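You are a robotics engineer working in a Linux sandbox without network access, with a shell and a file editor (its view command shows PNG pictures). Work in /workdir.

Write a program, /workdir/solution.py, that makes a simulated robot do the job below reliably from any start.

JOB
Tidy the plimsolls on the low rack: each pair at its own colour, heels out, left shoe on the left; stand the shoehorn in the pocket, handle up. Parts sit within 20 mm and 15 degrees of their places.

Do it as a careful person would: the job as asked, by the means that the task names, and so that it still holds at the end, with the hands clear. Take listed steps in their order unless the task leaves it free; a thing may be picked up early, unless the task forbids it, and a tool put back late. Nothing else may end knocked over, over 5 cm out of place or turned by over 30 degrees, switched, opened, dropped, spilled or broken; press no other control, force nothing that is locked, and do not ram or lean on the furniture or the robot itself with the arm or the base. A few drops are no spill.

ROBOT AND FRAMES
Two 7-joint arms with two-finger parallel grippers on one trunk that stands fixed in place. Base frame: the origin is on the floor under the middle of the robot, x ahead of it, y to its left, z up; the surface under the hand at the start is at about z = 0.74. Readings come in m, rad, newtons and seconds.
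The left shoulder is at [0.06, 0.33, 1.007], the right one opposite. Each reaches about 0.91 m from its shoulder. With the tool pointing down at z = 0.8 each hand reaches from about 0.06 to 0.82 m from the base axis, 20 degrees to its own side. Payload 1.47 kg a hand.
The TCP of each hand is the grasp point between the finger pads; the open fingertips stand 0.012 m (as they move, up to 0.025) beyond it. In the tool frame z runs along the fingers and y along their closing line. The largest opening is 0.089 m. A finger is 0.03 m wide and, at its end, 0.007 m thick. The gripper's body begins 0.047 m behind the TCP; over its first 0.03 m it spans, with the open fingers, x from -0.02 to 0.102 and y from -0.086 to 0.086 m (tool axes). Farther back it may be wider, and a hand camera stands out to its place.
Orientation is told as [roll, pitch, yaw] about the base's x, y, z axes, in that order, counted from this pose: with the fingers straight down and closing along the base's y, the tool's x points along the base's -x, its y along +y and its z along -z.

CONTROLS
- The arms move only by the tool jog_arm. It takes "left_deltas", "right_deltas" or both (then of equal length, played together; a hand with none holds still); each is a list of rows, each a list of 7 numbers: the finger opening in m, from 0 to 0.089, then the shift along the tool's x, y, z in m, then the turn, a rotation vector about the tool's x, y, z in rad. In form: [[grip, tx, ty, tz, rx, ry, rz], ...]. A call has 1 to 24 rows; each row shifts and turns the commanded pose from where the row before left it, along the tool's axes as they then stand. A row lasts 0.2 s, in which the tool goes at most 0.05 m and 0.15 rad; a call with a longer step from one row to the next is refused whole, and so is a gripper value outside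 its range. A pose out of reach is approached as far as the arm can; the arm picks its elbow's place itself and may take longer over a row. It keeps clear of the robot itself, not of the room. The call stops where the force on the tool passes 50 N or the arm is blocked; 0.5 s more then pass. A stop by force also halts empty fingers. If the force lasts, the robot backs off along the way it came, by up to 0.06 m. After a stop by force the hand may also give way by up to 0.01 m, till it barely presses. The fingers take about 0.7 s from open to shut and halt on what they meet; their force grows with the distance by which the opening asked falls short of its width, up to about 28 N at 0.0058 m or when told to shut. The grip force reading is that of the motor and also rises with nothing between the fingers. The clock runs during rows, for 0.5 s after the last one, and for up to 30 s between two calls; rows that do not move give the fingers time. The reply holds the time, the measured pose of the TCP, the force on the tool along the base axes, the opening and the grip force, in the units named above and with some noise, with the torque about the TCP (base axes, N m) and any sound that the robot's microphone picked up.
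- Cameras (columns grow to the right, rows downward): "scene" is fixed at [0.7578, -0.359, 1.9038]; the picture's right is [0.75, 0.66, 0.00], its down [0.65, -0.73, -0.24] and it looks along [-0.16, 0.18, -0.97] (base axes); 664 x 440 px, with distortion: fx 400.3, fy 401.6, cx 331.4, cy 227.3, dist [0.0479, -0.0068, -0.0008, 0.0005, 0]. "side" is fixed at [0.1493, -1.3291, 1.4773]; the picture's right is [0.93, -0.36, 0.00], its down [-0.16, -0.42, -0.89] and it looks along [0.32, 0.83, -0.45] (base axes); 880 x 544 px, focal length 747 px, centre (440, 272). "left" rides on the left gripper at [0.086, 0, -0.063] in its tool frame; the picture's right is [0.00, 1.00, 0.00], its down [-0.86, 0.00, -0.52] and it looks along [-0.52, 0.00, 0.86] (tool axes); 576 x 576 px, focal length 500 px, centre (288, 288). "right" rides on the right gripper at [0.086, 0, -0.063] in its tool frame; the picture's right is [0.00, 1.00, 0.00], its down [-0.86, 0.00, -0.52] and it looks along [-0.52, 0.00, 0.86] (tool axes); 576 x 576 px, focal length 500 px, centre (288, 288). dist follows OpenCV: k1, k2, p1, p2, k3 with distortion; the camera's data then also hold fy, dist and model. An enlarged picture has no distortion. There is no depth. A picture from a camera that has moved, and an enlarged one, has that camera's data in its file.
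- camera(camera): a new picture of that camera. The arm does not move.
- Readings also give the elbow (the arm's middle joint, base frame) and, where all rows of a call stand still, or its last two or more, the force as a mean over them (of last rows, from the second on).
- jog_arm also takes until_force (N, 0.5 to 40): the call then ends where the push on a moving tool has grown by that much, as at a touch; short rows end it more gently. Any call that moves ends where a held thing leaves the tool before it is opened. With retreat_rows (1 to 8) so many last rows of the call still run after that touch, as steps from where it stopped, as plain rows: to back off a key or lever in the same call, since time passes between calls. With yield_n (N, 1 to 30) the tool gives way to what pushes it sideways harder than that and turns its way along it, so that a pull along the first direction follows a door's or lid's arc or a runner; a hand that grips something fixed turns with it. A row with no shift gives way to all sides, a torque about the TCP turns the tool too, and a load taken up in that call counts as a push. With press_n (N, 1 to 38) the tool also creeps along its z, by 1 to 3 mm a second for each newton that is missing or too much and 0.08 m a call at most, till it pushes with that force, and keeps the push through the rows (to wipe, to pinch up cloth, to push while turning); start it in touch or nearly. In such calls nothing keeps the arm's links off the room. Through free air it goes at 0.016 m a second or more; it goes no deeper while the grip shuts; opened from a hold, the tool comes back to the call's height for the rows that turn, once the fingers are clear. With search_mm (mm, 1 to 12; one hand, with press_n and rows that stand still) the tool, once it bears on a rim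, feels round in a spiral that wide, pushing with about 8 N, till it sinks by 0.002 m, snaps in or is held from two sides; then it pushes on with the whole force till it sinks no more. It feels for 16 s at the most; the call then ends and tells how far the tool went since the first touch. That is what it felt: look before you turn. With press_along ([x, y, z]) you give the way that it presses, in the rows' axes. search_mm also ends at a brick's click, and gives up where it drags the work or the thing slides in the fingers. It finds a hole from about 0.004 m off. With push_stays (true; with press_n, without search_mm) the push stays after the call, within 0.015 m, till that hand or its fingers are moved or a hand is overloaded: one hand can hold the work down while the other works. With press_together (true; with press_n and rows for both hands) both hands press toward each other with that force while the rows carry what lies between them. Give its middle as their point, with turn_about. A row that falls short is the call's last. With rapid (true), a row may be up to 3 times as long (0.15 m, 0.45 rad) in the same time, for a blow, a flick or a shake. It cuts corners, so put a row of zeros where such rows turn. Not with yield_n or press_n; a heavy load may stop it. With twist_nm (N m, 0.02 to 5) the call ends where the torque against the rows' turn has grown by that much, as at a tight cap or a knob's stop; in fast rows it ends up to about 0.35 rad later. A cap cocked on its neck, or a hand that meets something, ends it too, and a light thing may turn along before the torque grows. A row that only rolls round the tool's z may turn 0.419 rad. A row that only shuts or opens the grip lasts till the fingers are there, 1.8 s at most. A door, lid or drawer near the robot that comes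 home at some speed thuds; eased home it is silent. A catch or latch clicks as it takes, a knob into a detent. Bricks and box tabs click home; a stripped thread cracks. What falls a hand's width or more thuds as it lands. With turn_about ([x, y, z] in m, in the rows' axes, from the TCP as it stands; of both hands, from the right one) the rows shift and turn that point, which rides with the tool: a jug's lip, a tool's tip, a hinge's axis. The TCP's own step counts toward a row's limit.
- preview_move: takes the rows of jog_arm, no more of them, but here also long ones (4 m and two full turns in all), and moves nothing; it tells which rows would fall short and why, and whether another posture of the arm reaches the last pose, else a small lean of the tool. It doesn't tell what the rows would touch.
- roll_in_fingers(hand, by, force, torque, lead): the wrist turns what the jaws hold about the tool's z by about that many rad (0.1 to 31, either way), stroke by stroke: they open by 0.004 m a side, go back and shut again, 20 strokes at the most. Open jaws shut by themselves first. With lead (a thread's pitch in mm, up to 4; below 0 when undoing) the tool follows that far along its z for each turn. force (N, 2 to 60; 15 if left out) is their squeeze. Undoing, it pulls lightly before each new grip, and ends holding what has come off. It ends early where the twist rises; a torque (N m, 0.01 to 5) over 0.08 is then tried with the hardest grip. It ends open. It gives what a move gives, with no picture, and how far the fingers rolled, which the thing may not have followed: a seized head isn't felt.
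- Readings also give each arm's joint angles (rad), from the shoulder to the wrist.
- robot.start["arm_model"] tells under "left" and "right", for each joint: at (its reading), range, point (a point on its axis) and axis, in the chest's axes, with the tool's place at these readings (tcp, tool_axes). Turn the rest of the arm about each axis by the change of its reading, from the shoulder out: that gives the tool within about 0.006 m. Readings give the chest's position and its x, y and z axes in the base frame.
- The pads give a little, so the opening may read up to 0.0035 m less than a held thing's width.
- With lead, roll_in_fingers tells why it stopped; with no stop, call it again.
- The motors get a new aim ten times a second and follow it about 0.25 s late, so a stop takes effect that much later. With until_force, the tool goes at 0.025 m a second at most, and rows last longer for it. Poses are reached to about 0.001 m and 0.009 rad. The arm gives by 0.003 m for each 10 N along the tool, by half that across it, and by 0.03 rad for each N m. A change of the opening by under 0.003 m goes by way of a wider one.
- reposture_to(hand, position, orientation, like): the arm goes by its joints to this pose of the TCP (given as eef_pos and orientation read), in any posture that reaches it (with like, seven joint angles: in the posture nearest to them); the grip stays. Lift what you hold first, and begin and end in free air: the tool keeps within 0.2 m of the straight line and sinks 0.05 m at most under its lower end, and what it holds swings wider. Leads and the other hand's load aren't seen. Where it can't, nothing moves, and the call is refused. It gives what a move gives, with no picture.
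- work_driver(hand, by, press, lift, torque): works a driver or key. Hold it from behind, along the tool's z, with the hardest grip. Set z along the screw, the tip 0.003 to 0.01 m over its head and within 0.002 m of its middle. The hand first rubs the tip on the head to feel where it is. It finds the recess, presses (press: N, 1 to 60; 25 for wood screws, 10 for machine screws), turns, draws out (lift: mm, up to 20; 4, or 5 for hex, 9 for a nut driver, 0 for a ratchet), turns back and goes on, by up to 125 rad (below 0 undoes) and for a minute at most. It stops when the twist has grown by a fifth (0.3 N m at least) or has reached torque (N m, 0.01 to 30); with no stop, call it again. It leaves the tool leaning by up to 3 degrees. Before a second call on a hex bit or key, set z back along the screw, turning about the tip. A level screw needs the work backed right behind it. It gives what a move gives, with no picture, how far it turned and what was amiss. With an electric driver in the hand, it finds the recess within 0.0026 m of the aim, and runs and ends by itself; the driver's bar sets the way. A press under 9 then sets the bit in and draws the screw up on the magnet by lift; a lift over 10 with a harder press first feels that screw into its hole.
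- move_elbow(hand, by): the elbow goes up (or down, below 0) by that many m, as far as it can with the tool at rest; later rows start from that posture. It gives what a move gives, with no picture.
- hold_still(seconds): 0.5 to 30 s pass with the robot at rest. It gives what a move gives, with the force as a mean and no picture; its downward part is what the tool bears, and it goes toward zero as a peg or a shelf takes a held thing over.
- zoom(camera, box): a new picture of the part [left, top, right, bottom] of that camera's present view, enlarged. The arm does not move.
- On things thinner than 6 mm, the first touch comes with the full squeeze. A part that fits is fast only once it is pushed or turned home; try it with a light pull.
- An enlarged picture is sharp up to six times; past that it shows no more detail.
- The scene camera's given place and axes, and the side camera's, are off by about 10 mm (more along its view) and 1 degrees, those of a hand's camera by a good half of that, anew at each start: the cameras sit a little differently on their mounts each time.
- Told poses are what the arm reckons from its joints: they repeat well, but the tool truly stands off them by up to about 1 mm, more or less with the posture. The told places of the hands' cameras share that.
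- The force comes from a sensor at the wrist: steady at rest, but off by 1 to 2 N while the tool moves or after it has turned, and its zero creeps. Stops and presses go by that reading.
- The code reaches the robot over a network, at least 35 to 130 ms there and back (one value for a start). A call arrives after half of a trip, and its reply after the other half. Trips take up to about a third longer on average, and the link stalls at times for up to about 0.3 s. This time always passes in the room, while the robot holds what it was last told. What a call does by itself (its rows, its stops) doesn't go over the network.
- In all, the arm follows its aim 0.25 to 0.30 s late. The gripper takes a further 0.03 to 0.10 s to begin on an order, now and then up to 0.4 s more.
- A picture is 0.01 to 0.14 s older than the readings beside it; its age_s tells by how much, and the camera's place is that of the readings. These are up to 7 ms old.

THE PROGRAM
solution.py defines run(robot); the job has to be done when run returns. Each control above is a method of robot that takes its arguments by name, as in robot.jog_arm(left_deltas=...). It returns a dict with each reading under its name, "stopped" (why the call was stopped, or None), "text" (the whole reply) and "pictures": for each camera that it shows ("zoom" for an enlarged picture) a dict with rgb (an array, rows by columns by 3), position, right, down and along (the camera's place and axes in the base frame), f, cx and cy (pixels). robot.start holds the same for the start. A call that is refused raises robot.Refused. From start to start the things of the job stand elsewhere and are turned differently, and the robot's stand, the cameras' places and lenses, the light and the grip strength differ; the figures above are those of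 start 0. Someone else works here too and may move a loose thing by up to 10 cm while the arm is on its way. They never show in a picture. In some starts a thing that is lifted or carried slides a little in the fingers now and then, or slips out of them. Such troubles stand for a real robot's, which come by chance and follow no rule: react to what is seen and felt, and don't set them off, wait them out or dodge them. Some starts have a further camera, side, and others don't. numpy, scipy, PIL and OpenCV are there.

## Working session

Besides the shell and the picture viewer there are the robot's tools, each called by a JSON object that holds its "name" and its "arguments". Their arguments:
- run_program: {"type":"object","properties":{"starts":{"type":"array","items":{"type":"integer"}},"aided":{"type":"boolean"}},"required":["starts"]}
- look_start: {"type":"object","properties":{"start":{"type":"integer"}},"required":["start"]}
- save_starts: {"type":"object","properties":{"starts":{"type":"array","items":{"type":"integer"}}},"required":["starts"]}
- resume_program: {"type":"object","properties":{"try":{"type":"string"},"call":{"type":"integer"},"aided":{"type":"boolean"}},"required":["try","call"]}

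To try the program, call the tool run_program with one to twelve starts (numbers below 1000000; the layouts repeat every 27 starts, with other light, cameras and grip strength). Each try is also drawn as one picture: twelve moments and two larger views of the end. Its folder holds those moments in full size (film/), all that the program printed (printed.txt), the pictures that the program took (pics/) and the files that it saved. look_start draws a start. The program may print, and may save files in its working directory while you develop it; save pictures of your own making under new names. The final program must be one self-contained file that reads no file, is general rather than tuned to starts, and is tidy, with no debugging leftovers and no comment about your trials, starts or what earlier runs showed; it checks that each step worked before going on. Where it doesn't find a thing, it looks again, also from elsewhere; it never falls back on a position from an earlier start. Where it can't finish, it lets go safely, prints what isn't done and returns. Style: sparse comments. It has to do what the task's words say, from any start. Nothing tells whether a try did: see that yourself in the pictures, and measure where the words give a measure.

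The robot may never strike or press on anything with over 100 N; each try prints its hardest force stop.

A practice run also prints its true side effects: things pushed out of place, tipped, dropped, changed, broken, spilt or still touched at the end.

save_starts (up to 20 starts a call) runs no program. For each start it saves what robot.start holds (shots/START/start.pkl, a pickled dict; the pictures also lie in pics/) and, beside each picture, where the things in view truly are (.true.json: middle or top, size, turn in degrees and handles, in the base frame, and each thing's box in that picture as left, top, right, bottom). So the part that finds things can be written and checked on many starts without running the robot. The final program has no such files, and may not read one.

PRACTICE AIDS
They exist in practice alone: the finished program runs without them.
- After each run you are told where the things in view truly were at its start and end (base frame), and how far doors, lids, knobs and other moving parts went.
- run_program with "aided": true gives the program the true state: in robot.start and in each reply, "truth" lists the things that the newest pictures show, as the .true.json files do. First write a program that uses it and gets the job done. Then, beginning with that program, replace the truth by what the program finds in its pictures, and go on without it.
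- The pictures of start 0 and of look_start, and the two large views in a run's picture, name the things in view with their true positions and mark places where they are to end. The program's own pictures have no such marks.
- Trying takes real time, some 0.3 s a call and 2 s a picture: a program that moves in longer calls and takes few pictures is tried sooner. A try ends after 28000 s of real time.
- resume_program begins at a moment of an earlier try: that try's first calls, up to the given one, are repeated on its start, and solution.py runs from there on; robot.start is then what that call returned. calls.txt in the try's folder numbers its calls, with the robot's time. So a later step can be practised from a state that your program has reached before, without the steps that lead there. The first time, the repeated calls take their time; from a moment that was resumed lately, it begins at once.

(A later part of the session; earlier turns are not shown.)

```bash
cd /workdir && ls -la . dev runs && cat dev/aided1.py
```

```text
.:
total 44
drwxr-xr-x  7 agent agent  4096 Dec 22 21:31 .
drwxr-xr-x 22 root  root   4096 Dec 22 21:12 ..
drwxr-xr-x  2 agent agent  4096 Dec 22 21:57 dev
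drwxr-xr-x  2 agent agent  4096 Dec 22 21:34 pics
drwxr-xr-x  9 agent agent  4096 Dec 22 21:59 runs
drwxr-xr-x 29 agent agent  4096 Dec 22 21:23 shots
-rw-r--r--  1 agent agent 10864 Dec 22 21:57 solution.py
drwxr-xr-x  3 agent agent  4096 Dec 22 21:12 start0
-rw-r--r--  1 agent agent   808 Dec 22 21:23 tab.py

dev:
total 60
drwxr-xr-x 2 agent agent  4096 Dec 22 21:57 .
drwxr-xr-x 7 agent agent  4096 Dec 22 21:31 ..
-rw-r--r-- 1 agent agent 10864 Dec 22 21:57 aided1.py
-rw-r--r-- 1 agent agent  1760 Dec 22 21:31 base0.py
-rw-r--r-- 1 agent agent  2693 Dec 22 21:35 cal.py
-rw-r--r-- 1 agent agent   176 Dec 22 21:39 fix0r.npy
-rw-r--r-- 1 agent agent   662 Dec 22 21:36 grid.py
-rw-r--r-- 1 agent agent   536 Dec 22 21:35 m1.py
-rw-r--r-- 1 agent agent  1999 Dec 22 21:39 m2.py
-rw-r--r-- 1 agent agent  1599 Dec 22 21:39 m3.py
-rw-r--r-- 1 agent agent  1569 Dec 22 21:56 m4.py
-rw-r--r-- 1 agent agent  1493 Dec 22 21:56 m5.py
-rw-r--r-- 1 agent agent   472 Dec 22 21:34 mont.py

runs:
total 36
drwxr-xr-x 9 agent agent 4096 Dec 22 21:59 .
drwxr-xr-x 7 agent agent 4096 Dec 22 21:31 ..
drwxr-xr-x 3 agent agent 4096 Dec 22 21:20 002_start1
drwxr-xr-x 3 agent agent 4096 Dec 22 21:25 004_start25
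drwxr-xr-x 4 agent agent 4096 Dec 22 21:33 005_start0
drwxr-xr-x 4 agent agent 4096 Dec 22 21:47 006_start0
drwxr-xr-x 4 agent agent 4096 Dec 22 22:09 007_start10
drwxr-xr-x 4 agent agent 4096 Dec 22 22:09 007_start2
drwxr-xr-x 4 agent agent 4096 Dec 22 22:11 007_start26
import itertools, pickle, time
import numpy as np
from scipy.spatial.transform import Rotation as Rot
np.set_printoptions(precision=4,suppress=True,linewidth=200)
DOWN=np.diag([-1.,1.,-1.]); UP=np.array([0,0,1.])
CAM_AT=np.array([.086,0,-.063]); CAM_ALONG=np.array([-.517,0,.856])
def wrap(a): return (a+180)%360-180
def rz(a): return Rot.from_euler('z',a,degrees=True).as_matrix()
def axes(q): return Rot.from_euler('ZYX',q[3:],degrees=True).as_matrix()@DOWN
def pose(p,yaw,pitch=0,roll=0): return np.array([*p,yaw,pitch,roll],float)
def at_z(q,z):
    q=q.copy(); q[2]=z; return q
LOG=[]; T0=time.time()
class Arm:
    def __init__(s,robot,name):
        s.robot=robot; s.name=name; s.side=1 if name=='left' else -1
        s.shoulder=np.array([.06,.33*s.side,1.007]); s.grip=.089; s.q=np.zeros(6)
        s.read(robot.start); s.sync(); s.q[3]=s.azimuth(s.q)+(s.q[3]-s.azimuth(s.q))%360
        want=s.azimuth(s.q)+180+s.side*np.degrees(s.joints[6]); s.q[3]=want+wrap(s.q[3]-want)
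    def read(s,r):
        s.r=r; n=s.name
        s.now=np.array([*r[n+'_eef_pos'],*np.degrees(r[n+'_orientation'][::-1])]); s.width=r[n+'_width']; s.joints=np.array(r[n+'_joint angles']); s.elbow=np.array(r[n+'_elbow'])
    def sync(s):
        want=s.azimuth(s.now)+180+s.side*np.degrees(s.joints[6])
        s.q=s.now.copy(); s.q[3]=want+wrap(s.q[3]-want)
    def wrist(s,q): return q[:3]-.247*axes(q)[:,2]-s.shoulder
    def azimuth(s,q):
        w=s.wrist(q); return np.degrees(np.arctan2(w[1],w[0]))
    def stretch(s,q):
        w=s.wrist(q); a=w@axes(q)[:,2]
        return np.hypot(a,np.sqrt(w@w-a*a)-.076)
    def turns(s,q):
        out=[]
        for k in (-1,0,1):
            tw=(q[3]-s.azimuth(q))%360+360*k
            over=max(5-tw,tw-355,0)*(1 if (tw<180)==(s.side>0) else 2)
            if over<25:
                p=q.copy(); p[3]=s.azimuth(q)+tw; out.append((p,over))
        return out
    def near(s,q,ref=None):
        ref=s.q if ref is None else ref
        return min(s.turns(q),key=lambda t:abs(t[0][3]-ref[3])+8*t[1])[0]
    def move(s,*way,grip=None,step=.04,turn=.145,**kw):
        if grip is not None: s.grip=grip
        path=[s.q]
        for q in way:
            a=path[-1]; d=q-a
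            n=int(max(1,np.ceil(np.linalg.norm(d[:3])/step),np.ceil(np.radians(np.hypot(d[3],d[4])+abs(d[5]))/turn)))
            path+=[a+d*(i+1)/n for i in range(n)]
        rows=[[s.grip,*map(float,axes(a).T@(b-a)[:3]),*map(float,Rot.from_matrix(axes(a).T@axes(b)).as_rotvec())] for a,b in zip(path,path[1:])]
        for i in range(0,len(rows),24):
            r=s.robot.jog_arm(**{s.name+'_deltas':rows[i:i+24]},**kw); s.read(r)
            extra={k:v for k,v in r.items() if k not in ('text','truth','pictures','time','stopped') and not k.startswith(('left_','right_','chest','left joints','right joints'))}
            if extra: print('   EXTRA',extra)
            if r['stopped']: break
        e=s.now-path[-1]; e[3]=wrap(e[3]); e[:3]*=1000
        print('  %s t%.1f r%.0f'%(s.name[0],r['time'],time.time()-T0),path[-1].round(3),'err',e.round(1),'j',s.joints.round(2),'elb',s.elbow[2],'w',s.width,'F',r[s.name+'_force'],r['stopped'] or '')
        s.q=path[-1]
        if r['stopped'] or np.linalg.norm(e[:3])>10: s.sync()
        return r['stopped']
    def fingers(s,w): return s.move(s.q,grip=w)
    def look(s,tag=''):
        r=s.robot.camera(camera=s.name); LOG.append((s.name,tag,r['pictures'][s.name],r['truth'],s.now.copy(),s.width)); return r['truth']
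    def aim(s,target,yaw,pitch,dist):
        for dp in (0,5,10,15,20,25,30):
            best=[]
            for p,r in ((dp,0),(-dp,0),(0,dp),(0,-dp)):
                q=pose(target,yaw,pitch+p,r); R=axes(q); q[:3]-=R@(CAM_AT+dist*CAM_ALONG); best.append(q)
            q=min(best,key=s.stretch)
            if s.stretch(q)<.625: break
        return s.near(q)
def run(robot):
    try: work(robot)
    finally:
        import cv2
        out=[]
        for c,tag,p,t,now,w in LOG:
            p=dict(p); p['rgb']=cv2.imencode('.png',p['rgb'])[1]; out.append((c,tag,p,t,now,w))
        pickle.dump((robot.start,out),open('log.pkl','wb'))
def work(robot):
    L,R=Arm(robot,'left'),Arm(robot,'right'); arms=[L,R]
    tr=robot.start['truth']; r=[t for t in tr if 'rack' in t['name']][0]
    sh=[t for t in tr if t['name'].endswith('plimsoll')]; assert len(sh)==12
    ends=[np.array(sh[i]['centre']) for i in (4,6)]; d=ends[0]-ends[1]
    ry=np.degrees(np.arctan2(d[1],d[0]))-90-.15; K=rz(ry); O=np.array([*r['centre'][:2],.74])+K@[-.007,.0115,0]
    far=K[:,0]*np.sign(K[0,0]); along=np.cross(UP,far); fy=np.degrees(np.arctan2(far[1],far[0]))
    cols=['yellow','blue','pink','green','orange','white']
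    shoes=[dict(name=t['name'],side='LR'[i%2],p=np.array([*t['centre'][:2],.785]),yaw=t['yaw'],tilt=0,
        home=O+K@[-.003,(2.5-cols.index(t['name'].split()[0]))*.172+(.039,-.039)[i%2],.045]) for i,t in enumerate(sh)]
    horn=dict(name='shoehorn',side='',p=None)
    def update(tr,skip=None):
        for t in tr:
            if 'rack' in t['name'] and 'low' in t['name'] and np.linalg.norm(np.array(t['centre'])-r['centre'])>.002: print('RACK MOVED',t)
            p=np.array([*t['centre'][:2],t['foot_top_z'][0]])
            if t['name']=='shoehorn':
                if horn['p'] is not None and np.linalg.norm(horn['p']-p)>.003: print('MOVED horn',horn['p'],t)
                horn.update(p=p,yaw=t['yaw'])
            c=[s for s in shoes if s['name']==t['name']]
            if not c or t['size'][0]>.19: continue
            s=min(c,key=lambda s:np.linalg.norm(s['p']-p))
            if np.linalg.norm(s['p']-p)>.004 or abs(wrap(s['yaw']-t['yaw']))>3 or t['tilt']>3: print('MOVED',s['name'],s['side'],s['p'],round(s['yaw']),'->',p,t['yaw'],t['tilt'])
            s.update(p=p,yaw=t['yaw'],tilt=t['tilt'])
    update(tr)
    def scene(tag=''):
        r=robot.camera(camera='scene'); LOG.append(('scene',tag,r['pictures']['scene'],r['truth'],None,None)); return r['truth']
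    def park(a):
        q=pose([.30,.50*a.side,1.06],180)
        if np.linalg.norm((a.q-q)[:3])>.02:
            q[3]=a.azimuth(q)+np.clip(a.q[3]-a.azimuth(a.q),60,300)
            a.move(q,step=.049)
    def use(a): park(arms[a is L])
    for a in arms:
        use(a)
        v0=-O[1]; v1=a.side*.40; v0=v0*.5+a.side*.13
        for v,yaw,pitch,dist in ((v0,-20,10,.34),(v1,-30,10,.34),((v0+v1)/2,-90,30,.30),(v0,-180,20,.30),(v1,-180,20,.30),((v0+v1)/2,-270,25,.28)):
            q=a.aim(O+along*v+UP*.07-far*(.02 if yaw==-180 else 0),fy-yaw*a.side,pitch,dist); a.move(q,q,step=.049); a.look('survey')
    update(scene())
    def home(s): return np.linalg.norm(s['p']-s['home'])<.012 and abs(wrap(s['yaw']-ry))<8
    def grasp(p,yaw,lean,h): return pose(p+rz(yaw)@[-.022,0,h],yaw+180,lean)
    HOVER=.945
    def plan(s,p,yaw,which=arms):
        opts=[]
        h=.052 if max(abs((x-O)@along) for x in (p,s['p']))>.45 else .042
        for a in which:
            for lean in (10,0,20,-5,30):
                g0,g1=grasp(s['p'],s['yaw'],lean,h),grasp(p,yaw,lean,h)
                st=max(a.stretch(at_z(g,z)) for g in (g0,g1) for z in (g[2],HOVER))
                if st>.635 or max((g[:3]-.3*axes(g)[:,2]-O)@far for g in (g0,g1))>.08: continue
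                for (q0,o0),(q1,o1) in itertools.product(a.turns(g0),a.turns(g1)):
                    opts.append((abs(q1[3]-q0[3])+4*(o0+o1)+3*abs(lean-10)+3000*max(0,st-.58)+100*st,a,q0,q1))
        return min(opts,key=lambda o:o[0]) if opts else None
    def free(p,s,r): return all(o is s or np.linalg.norm((o['p']-p)[:2])>r or abs(o['p'][2]-p[2])>.03 for o in shoes)
    last=R
    for n in range(30):
        todo=[s for s in shoes if not home(s) and s['tilt']<20]
        if not todo: break
        opts=[]
        for s in todo:
            if free(s['home'],s,.06):
                m=plan(s,s['home'],ry)
                if m: opts.append((m[0]*.1+(m[1] is not last)*100+(s['p'][2]>.77)*200,s,s['home'],ry,m))
        if not opts:
            for s in todo:
                for v in np.arange(-.44,.45,.04):
                    p=O+along*v-far*(.175 if K[0,0]>0 else .19)
                    if not free(p,s,.23) or np.linalg.norm((horn['p']-p)[:2])<.23: continue
                    for yaw in (fy+90,fy-90):
                        m=plan(s,p,yaw); m2=m and plan(dict(p=p,yaw=yaw),s['home'],ry)
                        if m2:
                            c=m[0]+m2[0]+300*(np.linalg.norm(p-s['p'])+np.linalg.norm(p-s['home']))+(m[1] is not last)*100
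                            c+=-5000*free(s['home'],s,.06)-2000*(plan(s,s['home'],ry) is None)+9000*(s['p'][2]<.77)
                            opts.append((c,s,p,yaw,m))
        if not opts: print('NO PLAN'); break
        _,s,p,yaw,(c,a,q0,q1)=min(opts,key=lambda o:o[0]); last=a
        print('MOVE',n,s['name'],s['side'],s['p'],s['yaw'],'->',p,round(yaw),a.name,'lean',q0[4],'stretch',round(max(a.stretch(at_z(q,HOVER)) for q in (q0,q1)),3))
        use(a)
        a.move(at_z(q0,HOVER),grip=.064,step=.049)
        if a.elbow[2]<1.15:
            a.read(robot.move_elbow(hand=a.name,by=.2)); print('  elbow',a.elbow,a.joints,a.now-a.q,a.r['stopped'])
        p0=s['p'].copy(); update(a.look('pick'))
        if np.linalg.norm(p0-s['p'])>.004: continue
        a.move(at_z(q0,q0[2]+.04),step=.03)
        if a.move(q0,step=.01,until_force=8):
            print('TOUCH at pick'); a.move(at_z(q0,HOVER)); update(scene()); continue
        a.fingers(0); w=a.width
        if w<.015:
            print('MISSED'); a.fingers(.064); a.move(at_z(q0,HOVER)); update(scene()); continue
        rel=rz(-q0[3])@(s['p']-q0[:3])
        def held(): s.update(p=a.now[:3]+rz(a.now[3])@rel,yaw=a.now[3]+180)
        st=a.move(at_z(q0,HOVER),at_z(q1,HOVER),step=.03); held(); update(a.look('held'))
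        if not st and a.width>.015:
            st=a.move(at_z(q1,q1[2]+.02),step=.025); held()
        if st or a.width<.015:
            print('LOST',st,a.now,a.width); robot.hold_still(seconds=1); update(scene('lost')); a.move(at_z(a.q,HOVER+.03),grip=.089)
            print('LANDED',K.T@(s['p']-O),s['yaw'],s['tilt'])
            for yaw in (90,0,-90):
                q=a.aim(s['p']+.03*UP,yaw,25,.28); a.move(q,q); a.look('lost')
            continue
        a.move(at_z(q1,q1[2]-.004),step=.005,until_force=4)
        a.fingers(.064); s.update(p=p,yaw=yaw)
        a.move(at_z(q1,HOVER),step=.03); update(a.look('placed'))
        print('  placed',rz(-yaw)@(s['p']-p),round(wrap(s['yaw']-yaw),1))
    update(scene())
    print('DONE',sum(map(home,shoes)))
    use(R)
    for k in range(2):
        q=R.aim(horn['p'],horn['yaw'],31,.24); R.move(q,q,grip=.089); update(R.look('horn'))
    R.move(at_z(R.q,.86)); update(R.look('horn')); R.move(at_z(R.q,.96))
    P=O+K@[0,-.548,.075]; a=L if P[1]>0 else R; use(a)
    q=a.aim(P,fy+90*a.side,31,.22); a.move(at_z(a.q,.98),q,q,grip=.089); a.look('pocket')
```

```bash
cd /workdir && cat dev/cal.py dev/m2.py dev/m4.py dev/mont.py dev/grid.py; cat shots/0/pics/*scene*.true.json | head -c 3000; ls shots/0 shots/0/pics
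```

```text
import pickle,numpy as np,cv2,itertools
from scipy.spatial.transform import Rotation as Rot
from scipy.optimize import least_squares
np.set_printoptions(precision=4,suppress=True,linewidth=160)
class V:
    def __init__(s,p,fix=np.zeros(6)):
        s.rgb=p['rgb']; s.f=p['f']; s.c=np.array([p['cx'],p['cy']])-.5
        R=np.array([p['right'],p['down'],p['along']]).T; u,_,vt=np.linalg.svd(R)
        s.R0=u@vt; s.p0=np.array(p['position']); s.set(fix)
    def set(s,fix):
        s.p=s.p0+s.R0@fix[:3]; s.R=s.R0@Rot.from_rotvec(fix[3:]).as_matrix(); return s
    def ray(s,uv):
        uv=np.asarray(uv,float); d=np.concatenate([(uv-s.c)/s.f,np.ones(uv.shape[:-1]+(1,))],-1)@s.R.T
        return d/np.linalg.norm(d,axis=-1,keepdims=True)
    def proj(s,P):
        q=(np.asarray(P)-s.p)@s.R; return q[...,:2]/q[...,2:]*s.f+s.c
    def onz(s,uv,z):
        d=s.ray(uv); return s.p+d*((z-s.p[2])/d[...,2:])
def tri(obs):
    A=np.zeros((3,3));b=np.zeros(3)
    for v,uv in obs:
        d=v.ray(uv);M=np.eye(3)-np.outer(d,d);A+=M;b+=M@v.p
    P=np.linalg.solve(A,b)
    return P,[round(float(np.linalg.norm(v.proj(P)-uv)),1) for v,uv in obs]
def matches(vs,gate=.025):
    sift=cv2.SIFT_create(contrastThreshold=.02,enable_precise_upscale=True)
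    mask=np.full((576,576),255,np.uint8);mask[330:,:150]=0;mask[330:,420:]=0
    F=[sift.detectAndCompute(cv2.cvtColor(v.rgb,cv2.COLOR_RGB2GRAY),mask) for v in vs]
    out=[]
    for i,j in itertools.combinations(range(len(vs)),2):
        a,b=vs[i],vs[j]
        if np.linalg.norm(a.p-b.p)<.02: continue
        pa=np.array([k.pt for k in F[i][0]]);pb=np.array([k.pt for k in F[j][0]])
        da,db=a.ray(pa),b.ray(pb)
        n=np.cross(da[:,None],db[None]);nn=np.linalg.norm(n,axis=-1)+1e-9
        gap=np.abs(n@(b.p-a.p))/nn
        t=(np.cross(b.p-a.p,db)[None]*n).sum(-1)/nn**2
        z=a.p[2]+t*da[:,None,2]
        ok=(gap<gate)&(z>.70)&(z<.90)
        m=cv2.BFMatcher().knnMatch(F[i][1],F[j][1],k=2,mask=ok.astype(np.uint8))
        g=[x[0] for x in m if len(x)==2 and x[0].distance<.7*x[1].distance and x[0].distance<200]
        if len(g)>8: out.append((i,j,pa[[x.queryIdx for x in g]],pb[[x.trainIdx for x in g]]))
    return out
def calib(vs,x,gate):
    for v in vs: v.set(x)
    M=matches(vs,gate)
    def res(x):
        for v in vs: v.set(x)
        r=[]
        for i,j,pa,pb in M:
            n=np.cross(vs[i].ray(pa),vs[j].ray(pb)); r.append(n@(vs[j].p-vs[i].p)/np.linalg.norm(n,axis=1))
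        return np.concatenate(r)
    for sc in (.001,.0005,.0003):
        o=least_squares(res,x,loss='cauchy',f_scale=sc,x_scale=.01);x=o.x
        r=res(x);print(sc,x*1000,len(r),(abs(r)<.0007).sum(),np.median(abs(r))*1000)
    return x
import sys; sys.path.insert(0,'dev')
from cal import *
st,log=pickle.load(open('runs/005_start0/log.pkl','rb'))
names=[2,4,6,10,12,14,17,19,22,25,29,33,36,39,42]
vs=dict(zip(names,[V(r['pictures']['right']) for c,t,r in log if c=='right']))
vs[0]=V(st['pictures']['right'])
x=np.array([9.5,3.5,1.5,0,1,-8])/1000
for v in vs.values(): v.set(x)
# letters: dark blobs enclosed in white
def letters(v):
    g=v.rgb.min(2).astype(np.float32)
    bg=cv2.morphologyEx(g,cv2.MORPH_CLOSE,np.ones((25,25)))
    mx=v.rgb.max(2)
    m=((g<.6*bg)&(bg>120)).astype(np.uint8)
    n,L,S,C=cv2.connectedComponentsWithStats(m)
    out=[]
    for i in range(1,n):
        if not 30<S[i,4]<2500: continue
        if S[i,0]<2 or S[i,1]<2 or S[i,0]+S[i,2]>574 or S[i,1]+S[i,3]>574: continue
        b=(L==i).astype(np.uint8)
        ring=(cv2.dilate(b,np.ones((7,7)))-cv2.dilate(b,np.ones((3,3))))>0
        if np.percentile(g[ring],10)<.75*np.median(g[ring]) or np.median(mx[b>0])>.55*np.median(g[ring]): continue
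        out.append(C[i])
    return out
T=[t for t in st['truth'] if t['name'].endswith('plimsoll')]
obs={}
for n,v in vs.items():
    if n==6: continue
    for uv in letters(v):
        P=v.onz(uv,.822)
        for k,t in enumerate(T):
            a=np.radians(t['yaw']);c=np.array(t['centre'][:2])+.05*np.array([np.cos(a),np.sin(a)])
            if np.linalg.norm(P[:2]-c)<.015: obs.setdefault(k,[]).append((n,uv))
obs={k:o for k,o in obs.items() if len(o)>1}
def res(x):
    for v in vs.values(): v.set(x)
    r=[]
    for k,o in obs.items():
        P,_=tri([(vs[n],uv) for n,uv in o])
        for n,uv in o: r+=list((vs[n].proj(P)-uv)*np.linalg.norm(P-vs[n].p)/500)
    return np.array(r)
x=least_squares(res,x,loss='cauchy',f_scale=.0005,x_scale=.01).x;print(x*1000);res(x)
np.save('dev/fix0r.npy',x)
for k,o in obs.items():
    P,e=tri([(vs[n],uv) for n,uv in o]);t=T[k];a=np.radians(t['yaw'])
    print(t['name'],Rot.from_euler('z',-a).apply(P-np.array(t['centre'][:2]+[.785])),[n for n,_ in o],e)
import sys,json; sys.path.insert(0,'dev')
from cal import *
def sproj(p,P):
    R=np.array([p['right'],p['down'],p['along']]); q=(P-p['position'])@R.T
    K=np.array([[p['f'],0,p['cx']-.5],[0,p.get('fy',p['f']),p['cy']-.5],[0,0,1]])
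    return cv2.projectPoints(q.reshape(-1,3),np.zeros(3),np.zeros(3),K,np.array(p.get('dist',np.zeros(5)),float))[0].reshape(P.shape[:-1]+(2,))
tiles=[]
for s in range(27):
    d=pickle.load(open(f'shots/{s}/start.pkl','rb')); p=d['pictures']['scene']
    print(s,p.get('model'),p.get('dist'),p['position'],p['rgb'].shape,d['pictures']['left']['f'],d['pictures']['right']['f'],d['pictures']['left'].get('dist'))
    r=[x for x in json.load(open(f'shots/{s}/pics/000_scene.true.json'))['things'] if 'rack' in x['name']][0]
    a=np.radians((r['yaw']+180)%180-90); fl=r['yaw']>0
    X,Y=np.meshgrid(np.arange(-.4,.3,.0025),np.arange(-.75,.75,.0025),indexing='ij')
    P=Rot.from_euler('z',a).apply(np.stack([X+(.007 if fl else -.007),Y,0*X],-1).reshape(-1,3)).reshape(X.shape+(3,))+[*r['centre'][:2],.74]
    uv=sproj(p,P).astype(np.float32)
    t=cv2.remap(p['rgb'],uv[...,0],uv[...,1],1)
    for x in (-.3,-.25,-.2,0,.15,.2): 
        y=int((x+.4)/.0025); cv2.line(t,(0,y),(40,y),(0,255,255)); cv2.line(t,(560,y),(600,y),(0,255,255));cv2.line(t,(290,y),(310,y),(0,255,255))
    cv2.putText(t,str(s),(5,15),0,.6,(255,255,255)); tiles.append(t)
cv2.imwrite('pics/a.png',np.vstack([np.hstack(tiles[i:i+3]) for i in range(0,15,3)])[...,::-1])
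cv2.imwrite('pics/b.png',np.vstack([np.hstack(tiles[i:i+3]) for i in range(15,27,3)])[...,::-1])
import sys
from PIL import Image, ImageDraw
out,cols,w=sys.argv[1],int(sys.argv[2]),int(sys.argv[3]); fs=sys.argv[4:]
ims=[Image.open(f).convert('RGB') for f in fs]
ims=[i.resize((w,int(i.height*w/i.width)),Image.LANCZOS) for i in ims]
h=max(i.height for i in ims)
W=Image.new('RGB',(w*cols,h*((len(ims)+cols-1)//cols)))
for k,i in enumerate(ims):
    ImageDraw.Draw(i).text((3,3),fs[k].split('/')[-1],fill=(255,255,0))
    W.paste(i,(w*(k%cols),h*(k//cols)))
W.save(out)
import sys,cv2,numpy as np
f,out=sys.argv[1:3]; x0,y0,x1,y1,k=map(int,sys.argv[3:8])
im=cv2.resize(cv2.imread(f)[y0:y1,x0:x1],None,fx=k,fy=k,interpolation=cv2.INTER_CUBIC)
g=im.copy()
for x in range((x0+19)//20*20,x1,20):
    X=int((x-x0+.5)*k);cv2.line(g,(X,0),(X,im.shape[0]),(255,255,0),1)
for y in range((y0+19)//20*20,y1,20):
    Y=int((y-y0+.5)*k);cv2.line(g,(0,Y),(im.shape[1],Y),(255,255,0),1)
im=cv2.addWeighted(im,.75,g,.25,0)
for x in range((x0+19)//20*20,x1,20): cv2.putText(im,str(x),(int((x-x0+.5)*k),10),0,.35,(255,255,255))
for y in range((y0+19)//20*20,y1,20): cv2.putText(im,str(y),(0,int((y-y0+.5)*k)),0,.35,(255,255,255))
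cv2.imwrite(out,im)
{"time_s": 0.0, "things": [{"name": "low plimsoll rack", "centre": [0.575, -0.113, 0.806], "size": [1.096, 0.2, 0.132], "yaw": -89.0, "tilt": 0, "foot_top_z": [0.74, 0.872], "box": [175, 56, 479, 381]}, {"name": "yellow plimsoll", "centre": [0.568, 0.023, 0.819], "size": [0.176, 0.066, 0.068], "yaw": 2.0, "tilt": 0, "foot_top_z": [0.785, 0.853], "box": [339, 147, 390, 196]}, {"name": "yellow plimsoll", "centre": [0.57, -0.493, 0.819], "size": [0.176, 0.066, 0.068], "yaw": 179.0, "tilt": 0, "foot_top_z": [0.785, 0.853], "box": [212, 285, 268, 336]}, {"name": "blue plimsoll", "centre": [0.561, 0.118, 0.819], "size": [0.176, 0.066, 0.068], "yaw": 180.0, "tilt": 0, "foot_top_z": [0.785, 0.853], "box": [361, 126, 410, 173]}, {"name": "blue plimsoll", "centre": [0.563, 0.195, 0.819], "size": [0.176, 0.066, 0.067], "yaw": 178.0, "tilt": 0, "foot_top_z": [0.785, 0.852], "box": [377, 111, 428, 155]}, {"name": "pink plimsoll", "centre": [0.558, 0.369, 0.819], "size": [0.176, 0.066, 0.068], "yaw": -177.0, "tilt": 0, "foot_top_z": [0.785, 0.853], "box": [413, 70, 466, 113]}, {"name": "pink plimsoll", "centre": [0.569, -0.226, 0.819], "size": [0.176, 0.066, 0.068], "yaw": -1.0, "tilt": 0, "foot_top_z": [0.785, 0.853], "box": [281, 210, 332, 258]}, {"name": "green plimsoll", "centre": [0.57, -0.57, 0.819], "size": [0.176, 0.066, 0.068], "yaw": -177.0, "tilt": 0, "foot_top_z": [0.785, 0.853], "box": [192, 305, 247, 360]}, {"name": "green plimsoll", "centre": [0.566, 0.29, 0.819], "size": [0.176, 0.066, 0.068], "yaw": 2.0, "tilt": 0, "foot_top_z": [0.785, 0.853], "box": [395, 83, 449, 130]}, {"name": "orange plimsoll", "centre": [0.568, -0.398, 0.819], "size": [0.176, 0.066, 0.067], "yaw": -179.0, "tilt": 0, "foot_top_z": [0.785, 0.852], "box": [239, 256, 291, 309]},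 {"name": "orange plimsoll", "centre": [0.57, -0.321, 0.819], "size": [0.176, 0.066, 0.067], "yaw": 178.0, "tilt": 0, "foot_top_z": [0.785, 0.852], "box": [258, 238, 310, 287]}, {"name": "white plimsoll", "centre": [0.567, -0.146, 0.818], "size": [0.176, 0.066, 0.067], "yaw": 179.0, "tilt": 0, "foot_top_z": [0.785, 0.852], "box": [302, 191, 352, 240]}, {"name": "white plimsoll", "centre": [0.569, -0.054, 0.819], "size": [0.176, 0.066, 0.067], "yaw": -2.0, "tilt": 0, "foot_top_z": [0.785, 0.852], "box": [322, 166, 373, 214]}, {"name": "shoehorn", "centre": [0.378, -0.403, 0.747], "size": [0.018, 0.036, 0.175], "yaw": -70.0, "tilt": 88, "foot_top_z": [0.735, 0.759], "box": [202, 213, 234, 269]}]}shots/0:
pics
start.pkl

shots/0/pics:
000_left.json
000_left.png
000_left.true.json
000_right.json
000_right.png
000_right.true.json
000_scene.json
000_scene.png
000_scene.true.json
000_side.json
000_side.png
000_side.true.json
```

View /workdir/start0/pics/000_scene.png

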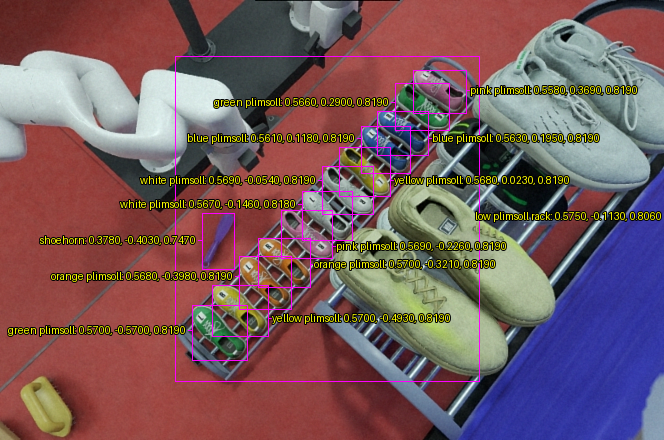

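```bash
cd /workdir && ls runs/007_start2/pics | head -100 | tr '\n' ' '; python dev/mont.py pics/a.png 4 400 $(ls runs/007_start2/pics/*.png | grep -v 000_ | head -12)
```

```text
000_left.json 000_left.png 000_right.json 000_right.png 000_scene.json 000_scene.png 000_side.json 000_side.png 003_left.json 003_left.png 006_left.json 006_left.png 008_left.json 008_left.png 011_left.json 011_left.png 013_left.json 013_left.png 016_left.json 016_left.png 020_right.json 020_right.png 022_right.json 022_right.png 024_right.json 024_right.png 027_right.json 027_right.png 029_right.json 029_right.png 032_right.json 032_right.png 033_scene.json 033_scene.png 036_right.json 036_right.png 042_right.json 042_right.png 048_right.json 048_right.png 052_right.json 052_right.png 060_right.json 060_right.png 066_right.json 066_right.png 069_right.json 069_right.png 077_right.json 077_right.png 083_right.json 083_right.png 085_right.json 085_right.png 091_right.json 091_right.png 097_right.json 097_right.png 100_right.json 100_right.png 106_right.json 106_right.png 111_right.json 111_right.png 115_left.json 115_left.png 121_left.json 121_left.png 127_left.json 127_left.png 129_left.json 129_left.png 135_left.json 135_left.png 141_left.json 141_left.png 144_left.json 144_left.png 149_left.json 149_left.png 155_left.json 155_left.png 157_left.json 157_left.png 164_left.json 164_left.png 170_left.json 170_left.png 172_left.json 172_left.png 178_left.json 178_left.png 183_left.json 183_left.png 185_left.json 185_left.png 191_left.json 191_left.png 196_left.json 196_left.png 
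```

View /workdir/pics/a.png

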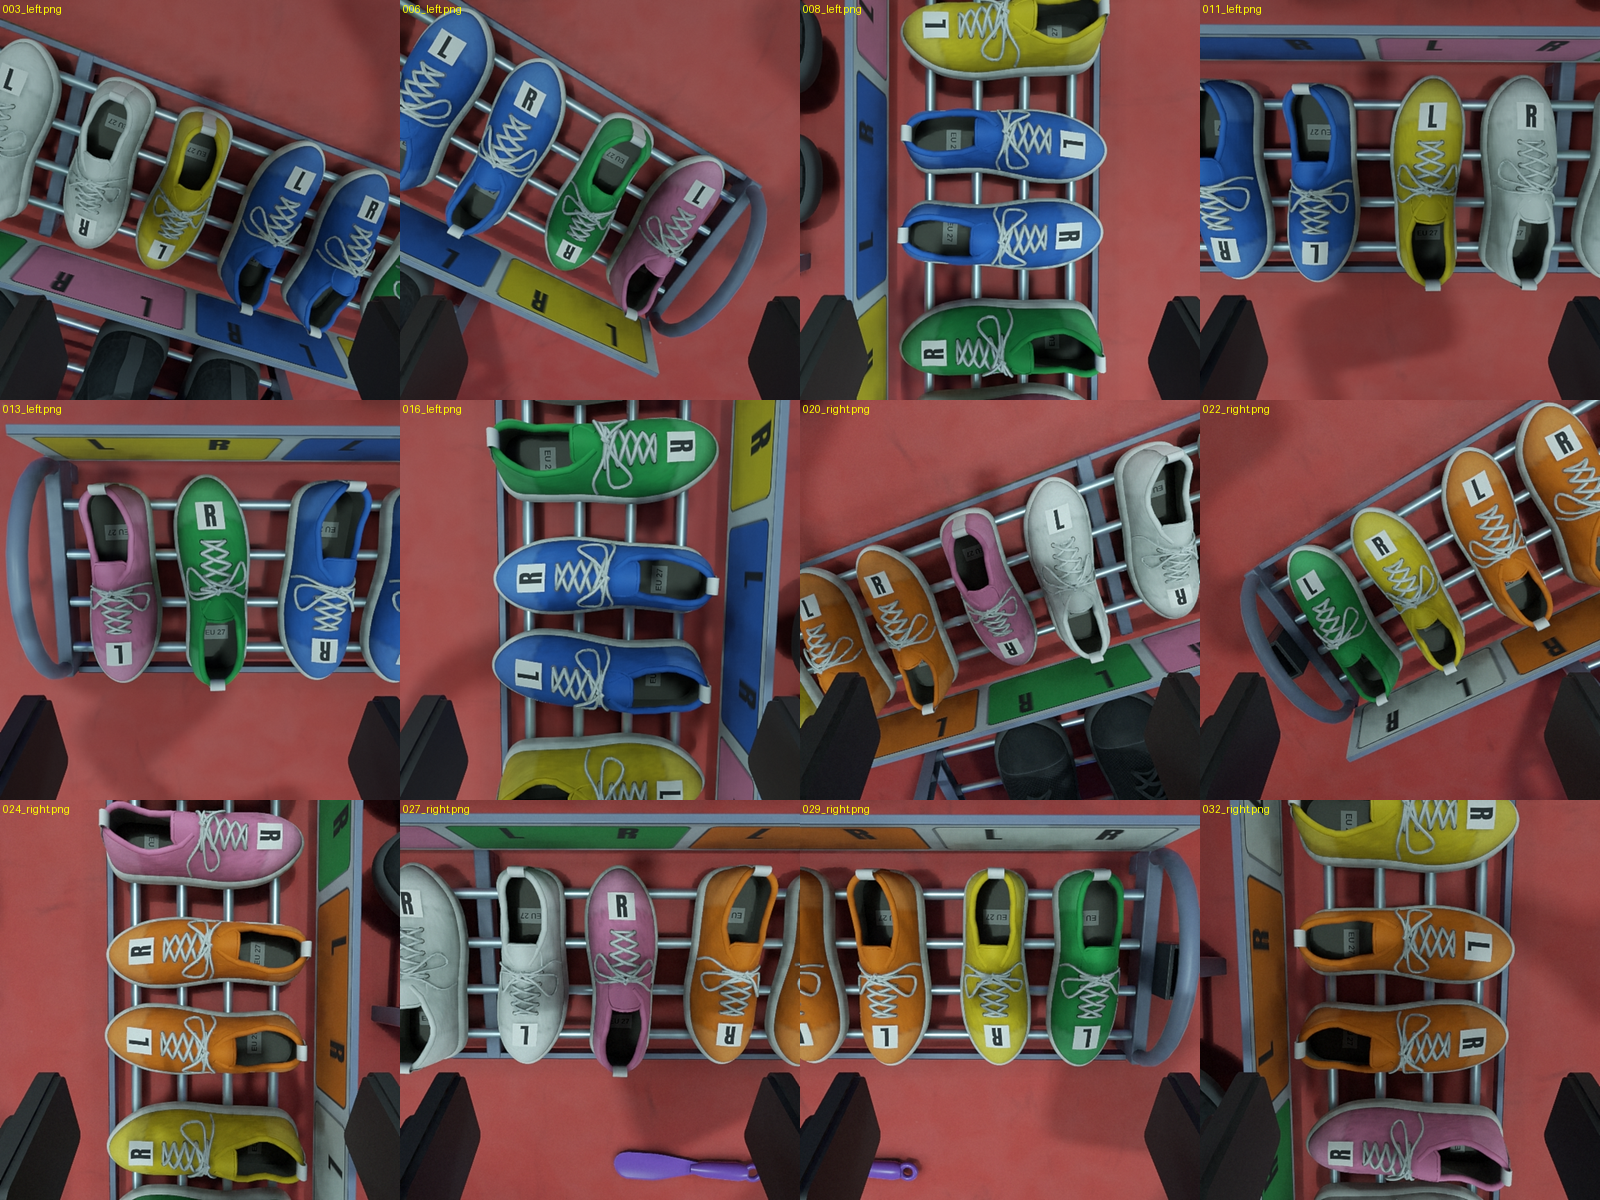

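```bash
cd /workdir && cat > dev/ld.py <<'EOF'
import pickle,cv2,numpy as np
def load(run):
    st,log=pickle.load(open(f'/workdir/runs/{run}/log.pkl','rb'))
    out=[]
    for e in log:
        if len(e)==3:
            c,tag,r=e; out.append((c,tag,r['pictures'][c] if c in r['pictures'] else list(r['pictures'].values())[0],r.get('truth'),None,None))
        else:
            p=dict(e[2]); p['rgb']=cv2.imdecode(p['rgb'],1); out.append((e[0],e[1],p,*e[3:]))
    return st,out
def mont(ims,cols,w,out='/workdir/pics/a.png',names=None):
    ims=[cv2.resize(i,(w,int(w*i.shape[0]/i.shape[1])),interpolation=cv2.INTER_AREA if w<i.shape[1] else cv2.INTER_CUBIC) for i in ims]
    ims=[np.dstack([i]*3) if i.ndim==2 else i for i in ims]
    h=max(i.shape[0] for i in ims); W=np.zeros((h*((len(ims)+cols-1)//cols),w*cols,3),np.uint8)
    for k,i in enumerate(ims):
        i=np.ascontiguousarray(i.astype(np.uint8)); cv2.putText(i,str(names[k] if names else k),(3,14),0,.45,(255,255,0))
        W[h*(k//cols):h*(k//cols)+i.shape[0],w*(k%cols):w*(k%cols)+w]=i
    cv2.imwrite(out,W[...,::-1])
EOF
python - <<'EOF'
import sys; sys.path.insert(0,'dev')
from ld import *
st,log=load('007_start2')
h=[e[2]['rgb'] for e in log if e[1]=='held']
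st,log=load('006_start0')
print([(i,e[1]) for i,e in enumerate(log)])
r=[e[2]['rgb'] for e in log if e[1]=='round']
mont(h[:4]+r[:12],4,400)
EOF
```

```text
Traceback (most recent call last):
  File "<stdin>", line 5, in <module>
  File "/workdir/dev/ld.py", line 7, in load
    c,tag,r=e; out.append((c,tag,r['pictures'][c] if c in r['pictures'] else list(r['pictures'].values())[0],r.get('truth'),None,None))
                                                                             ~~~~~~~~~~~~~~~~~~~~~~~~~~~~^^^
IndexError: list index out of range
```

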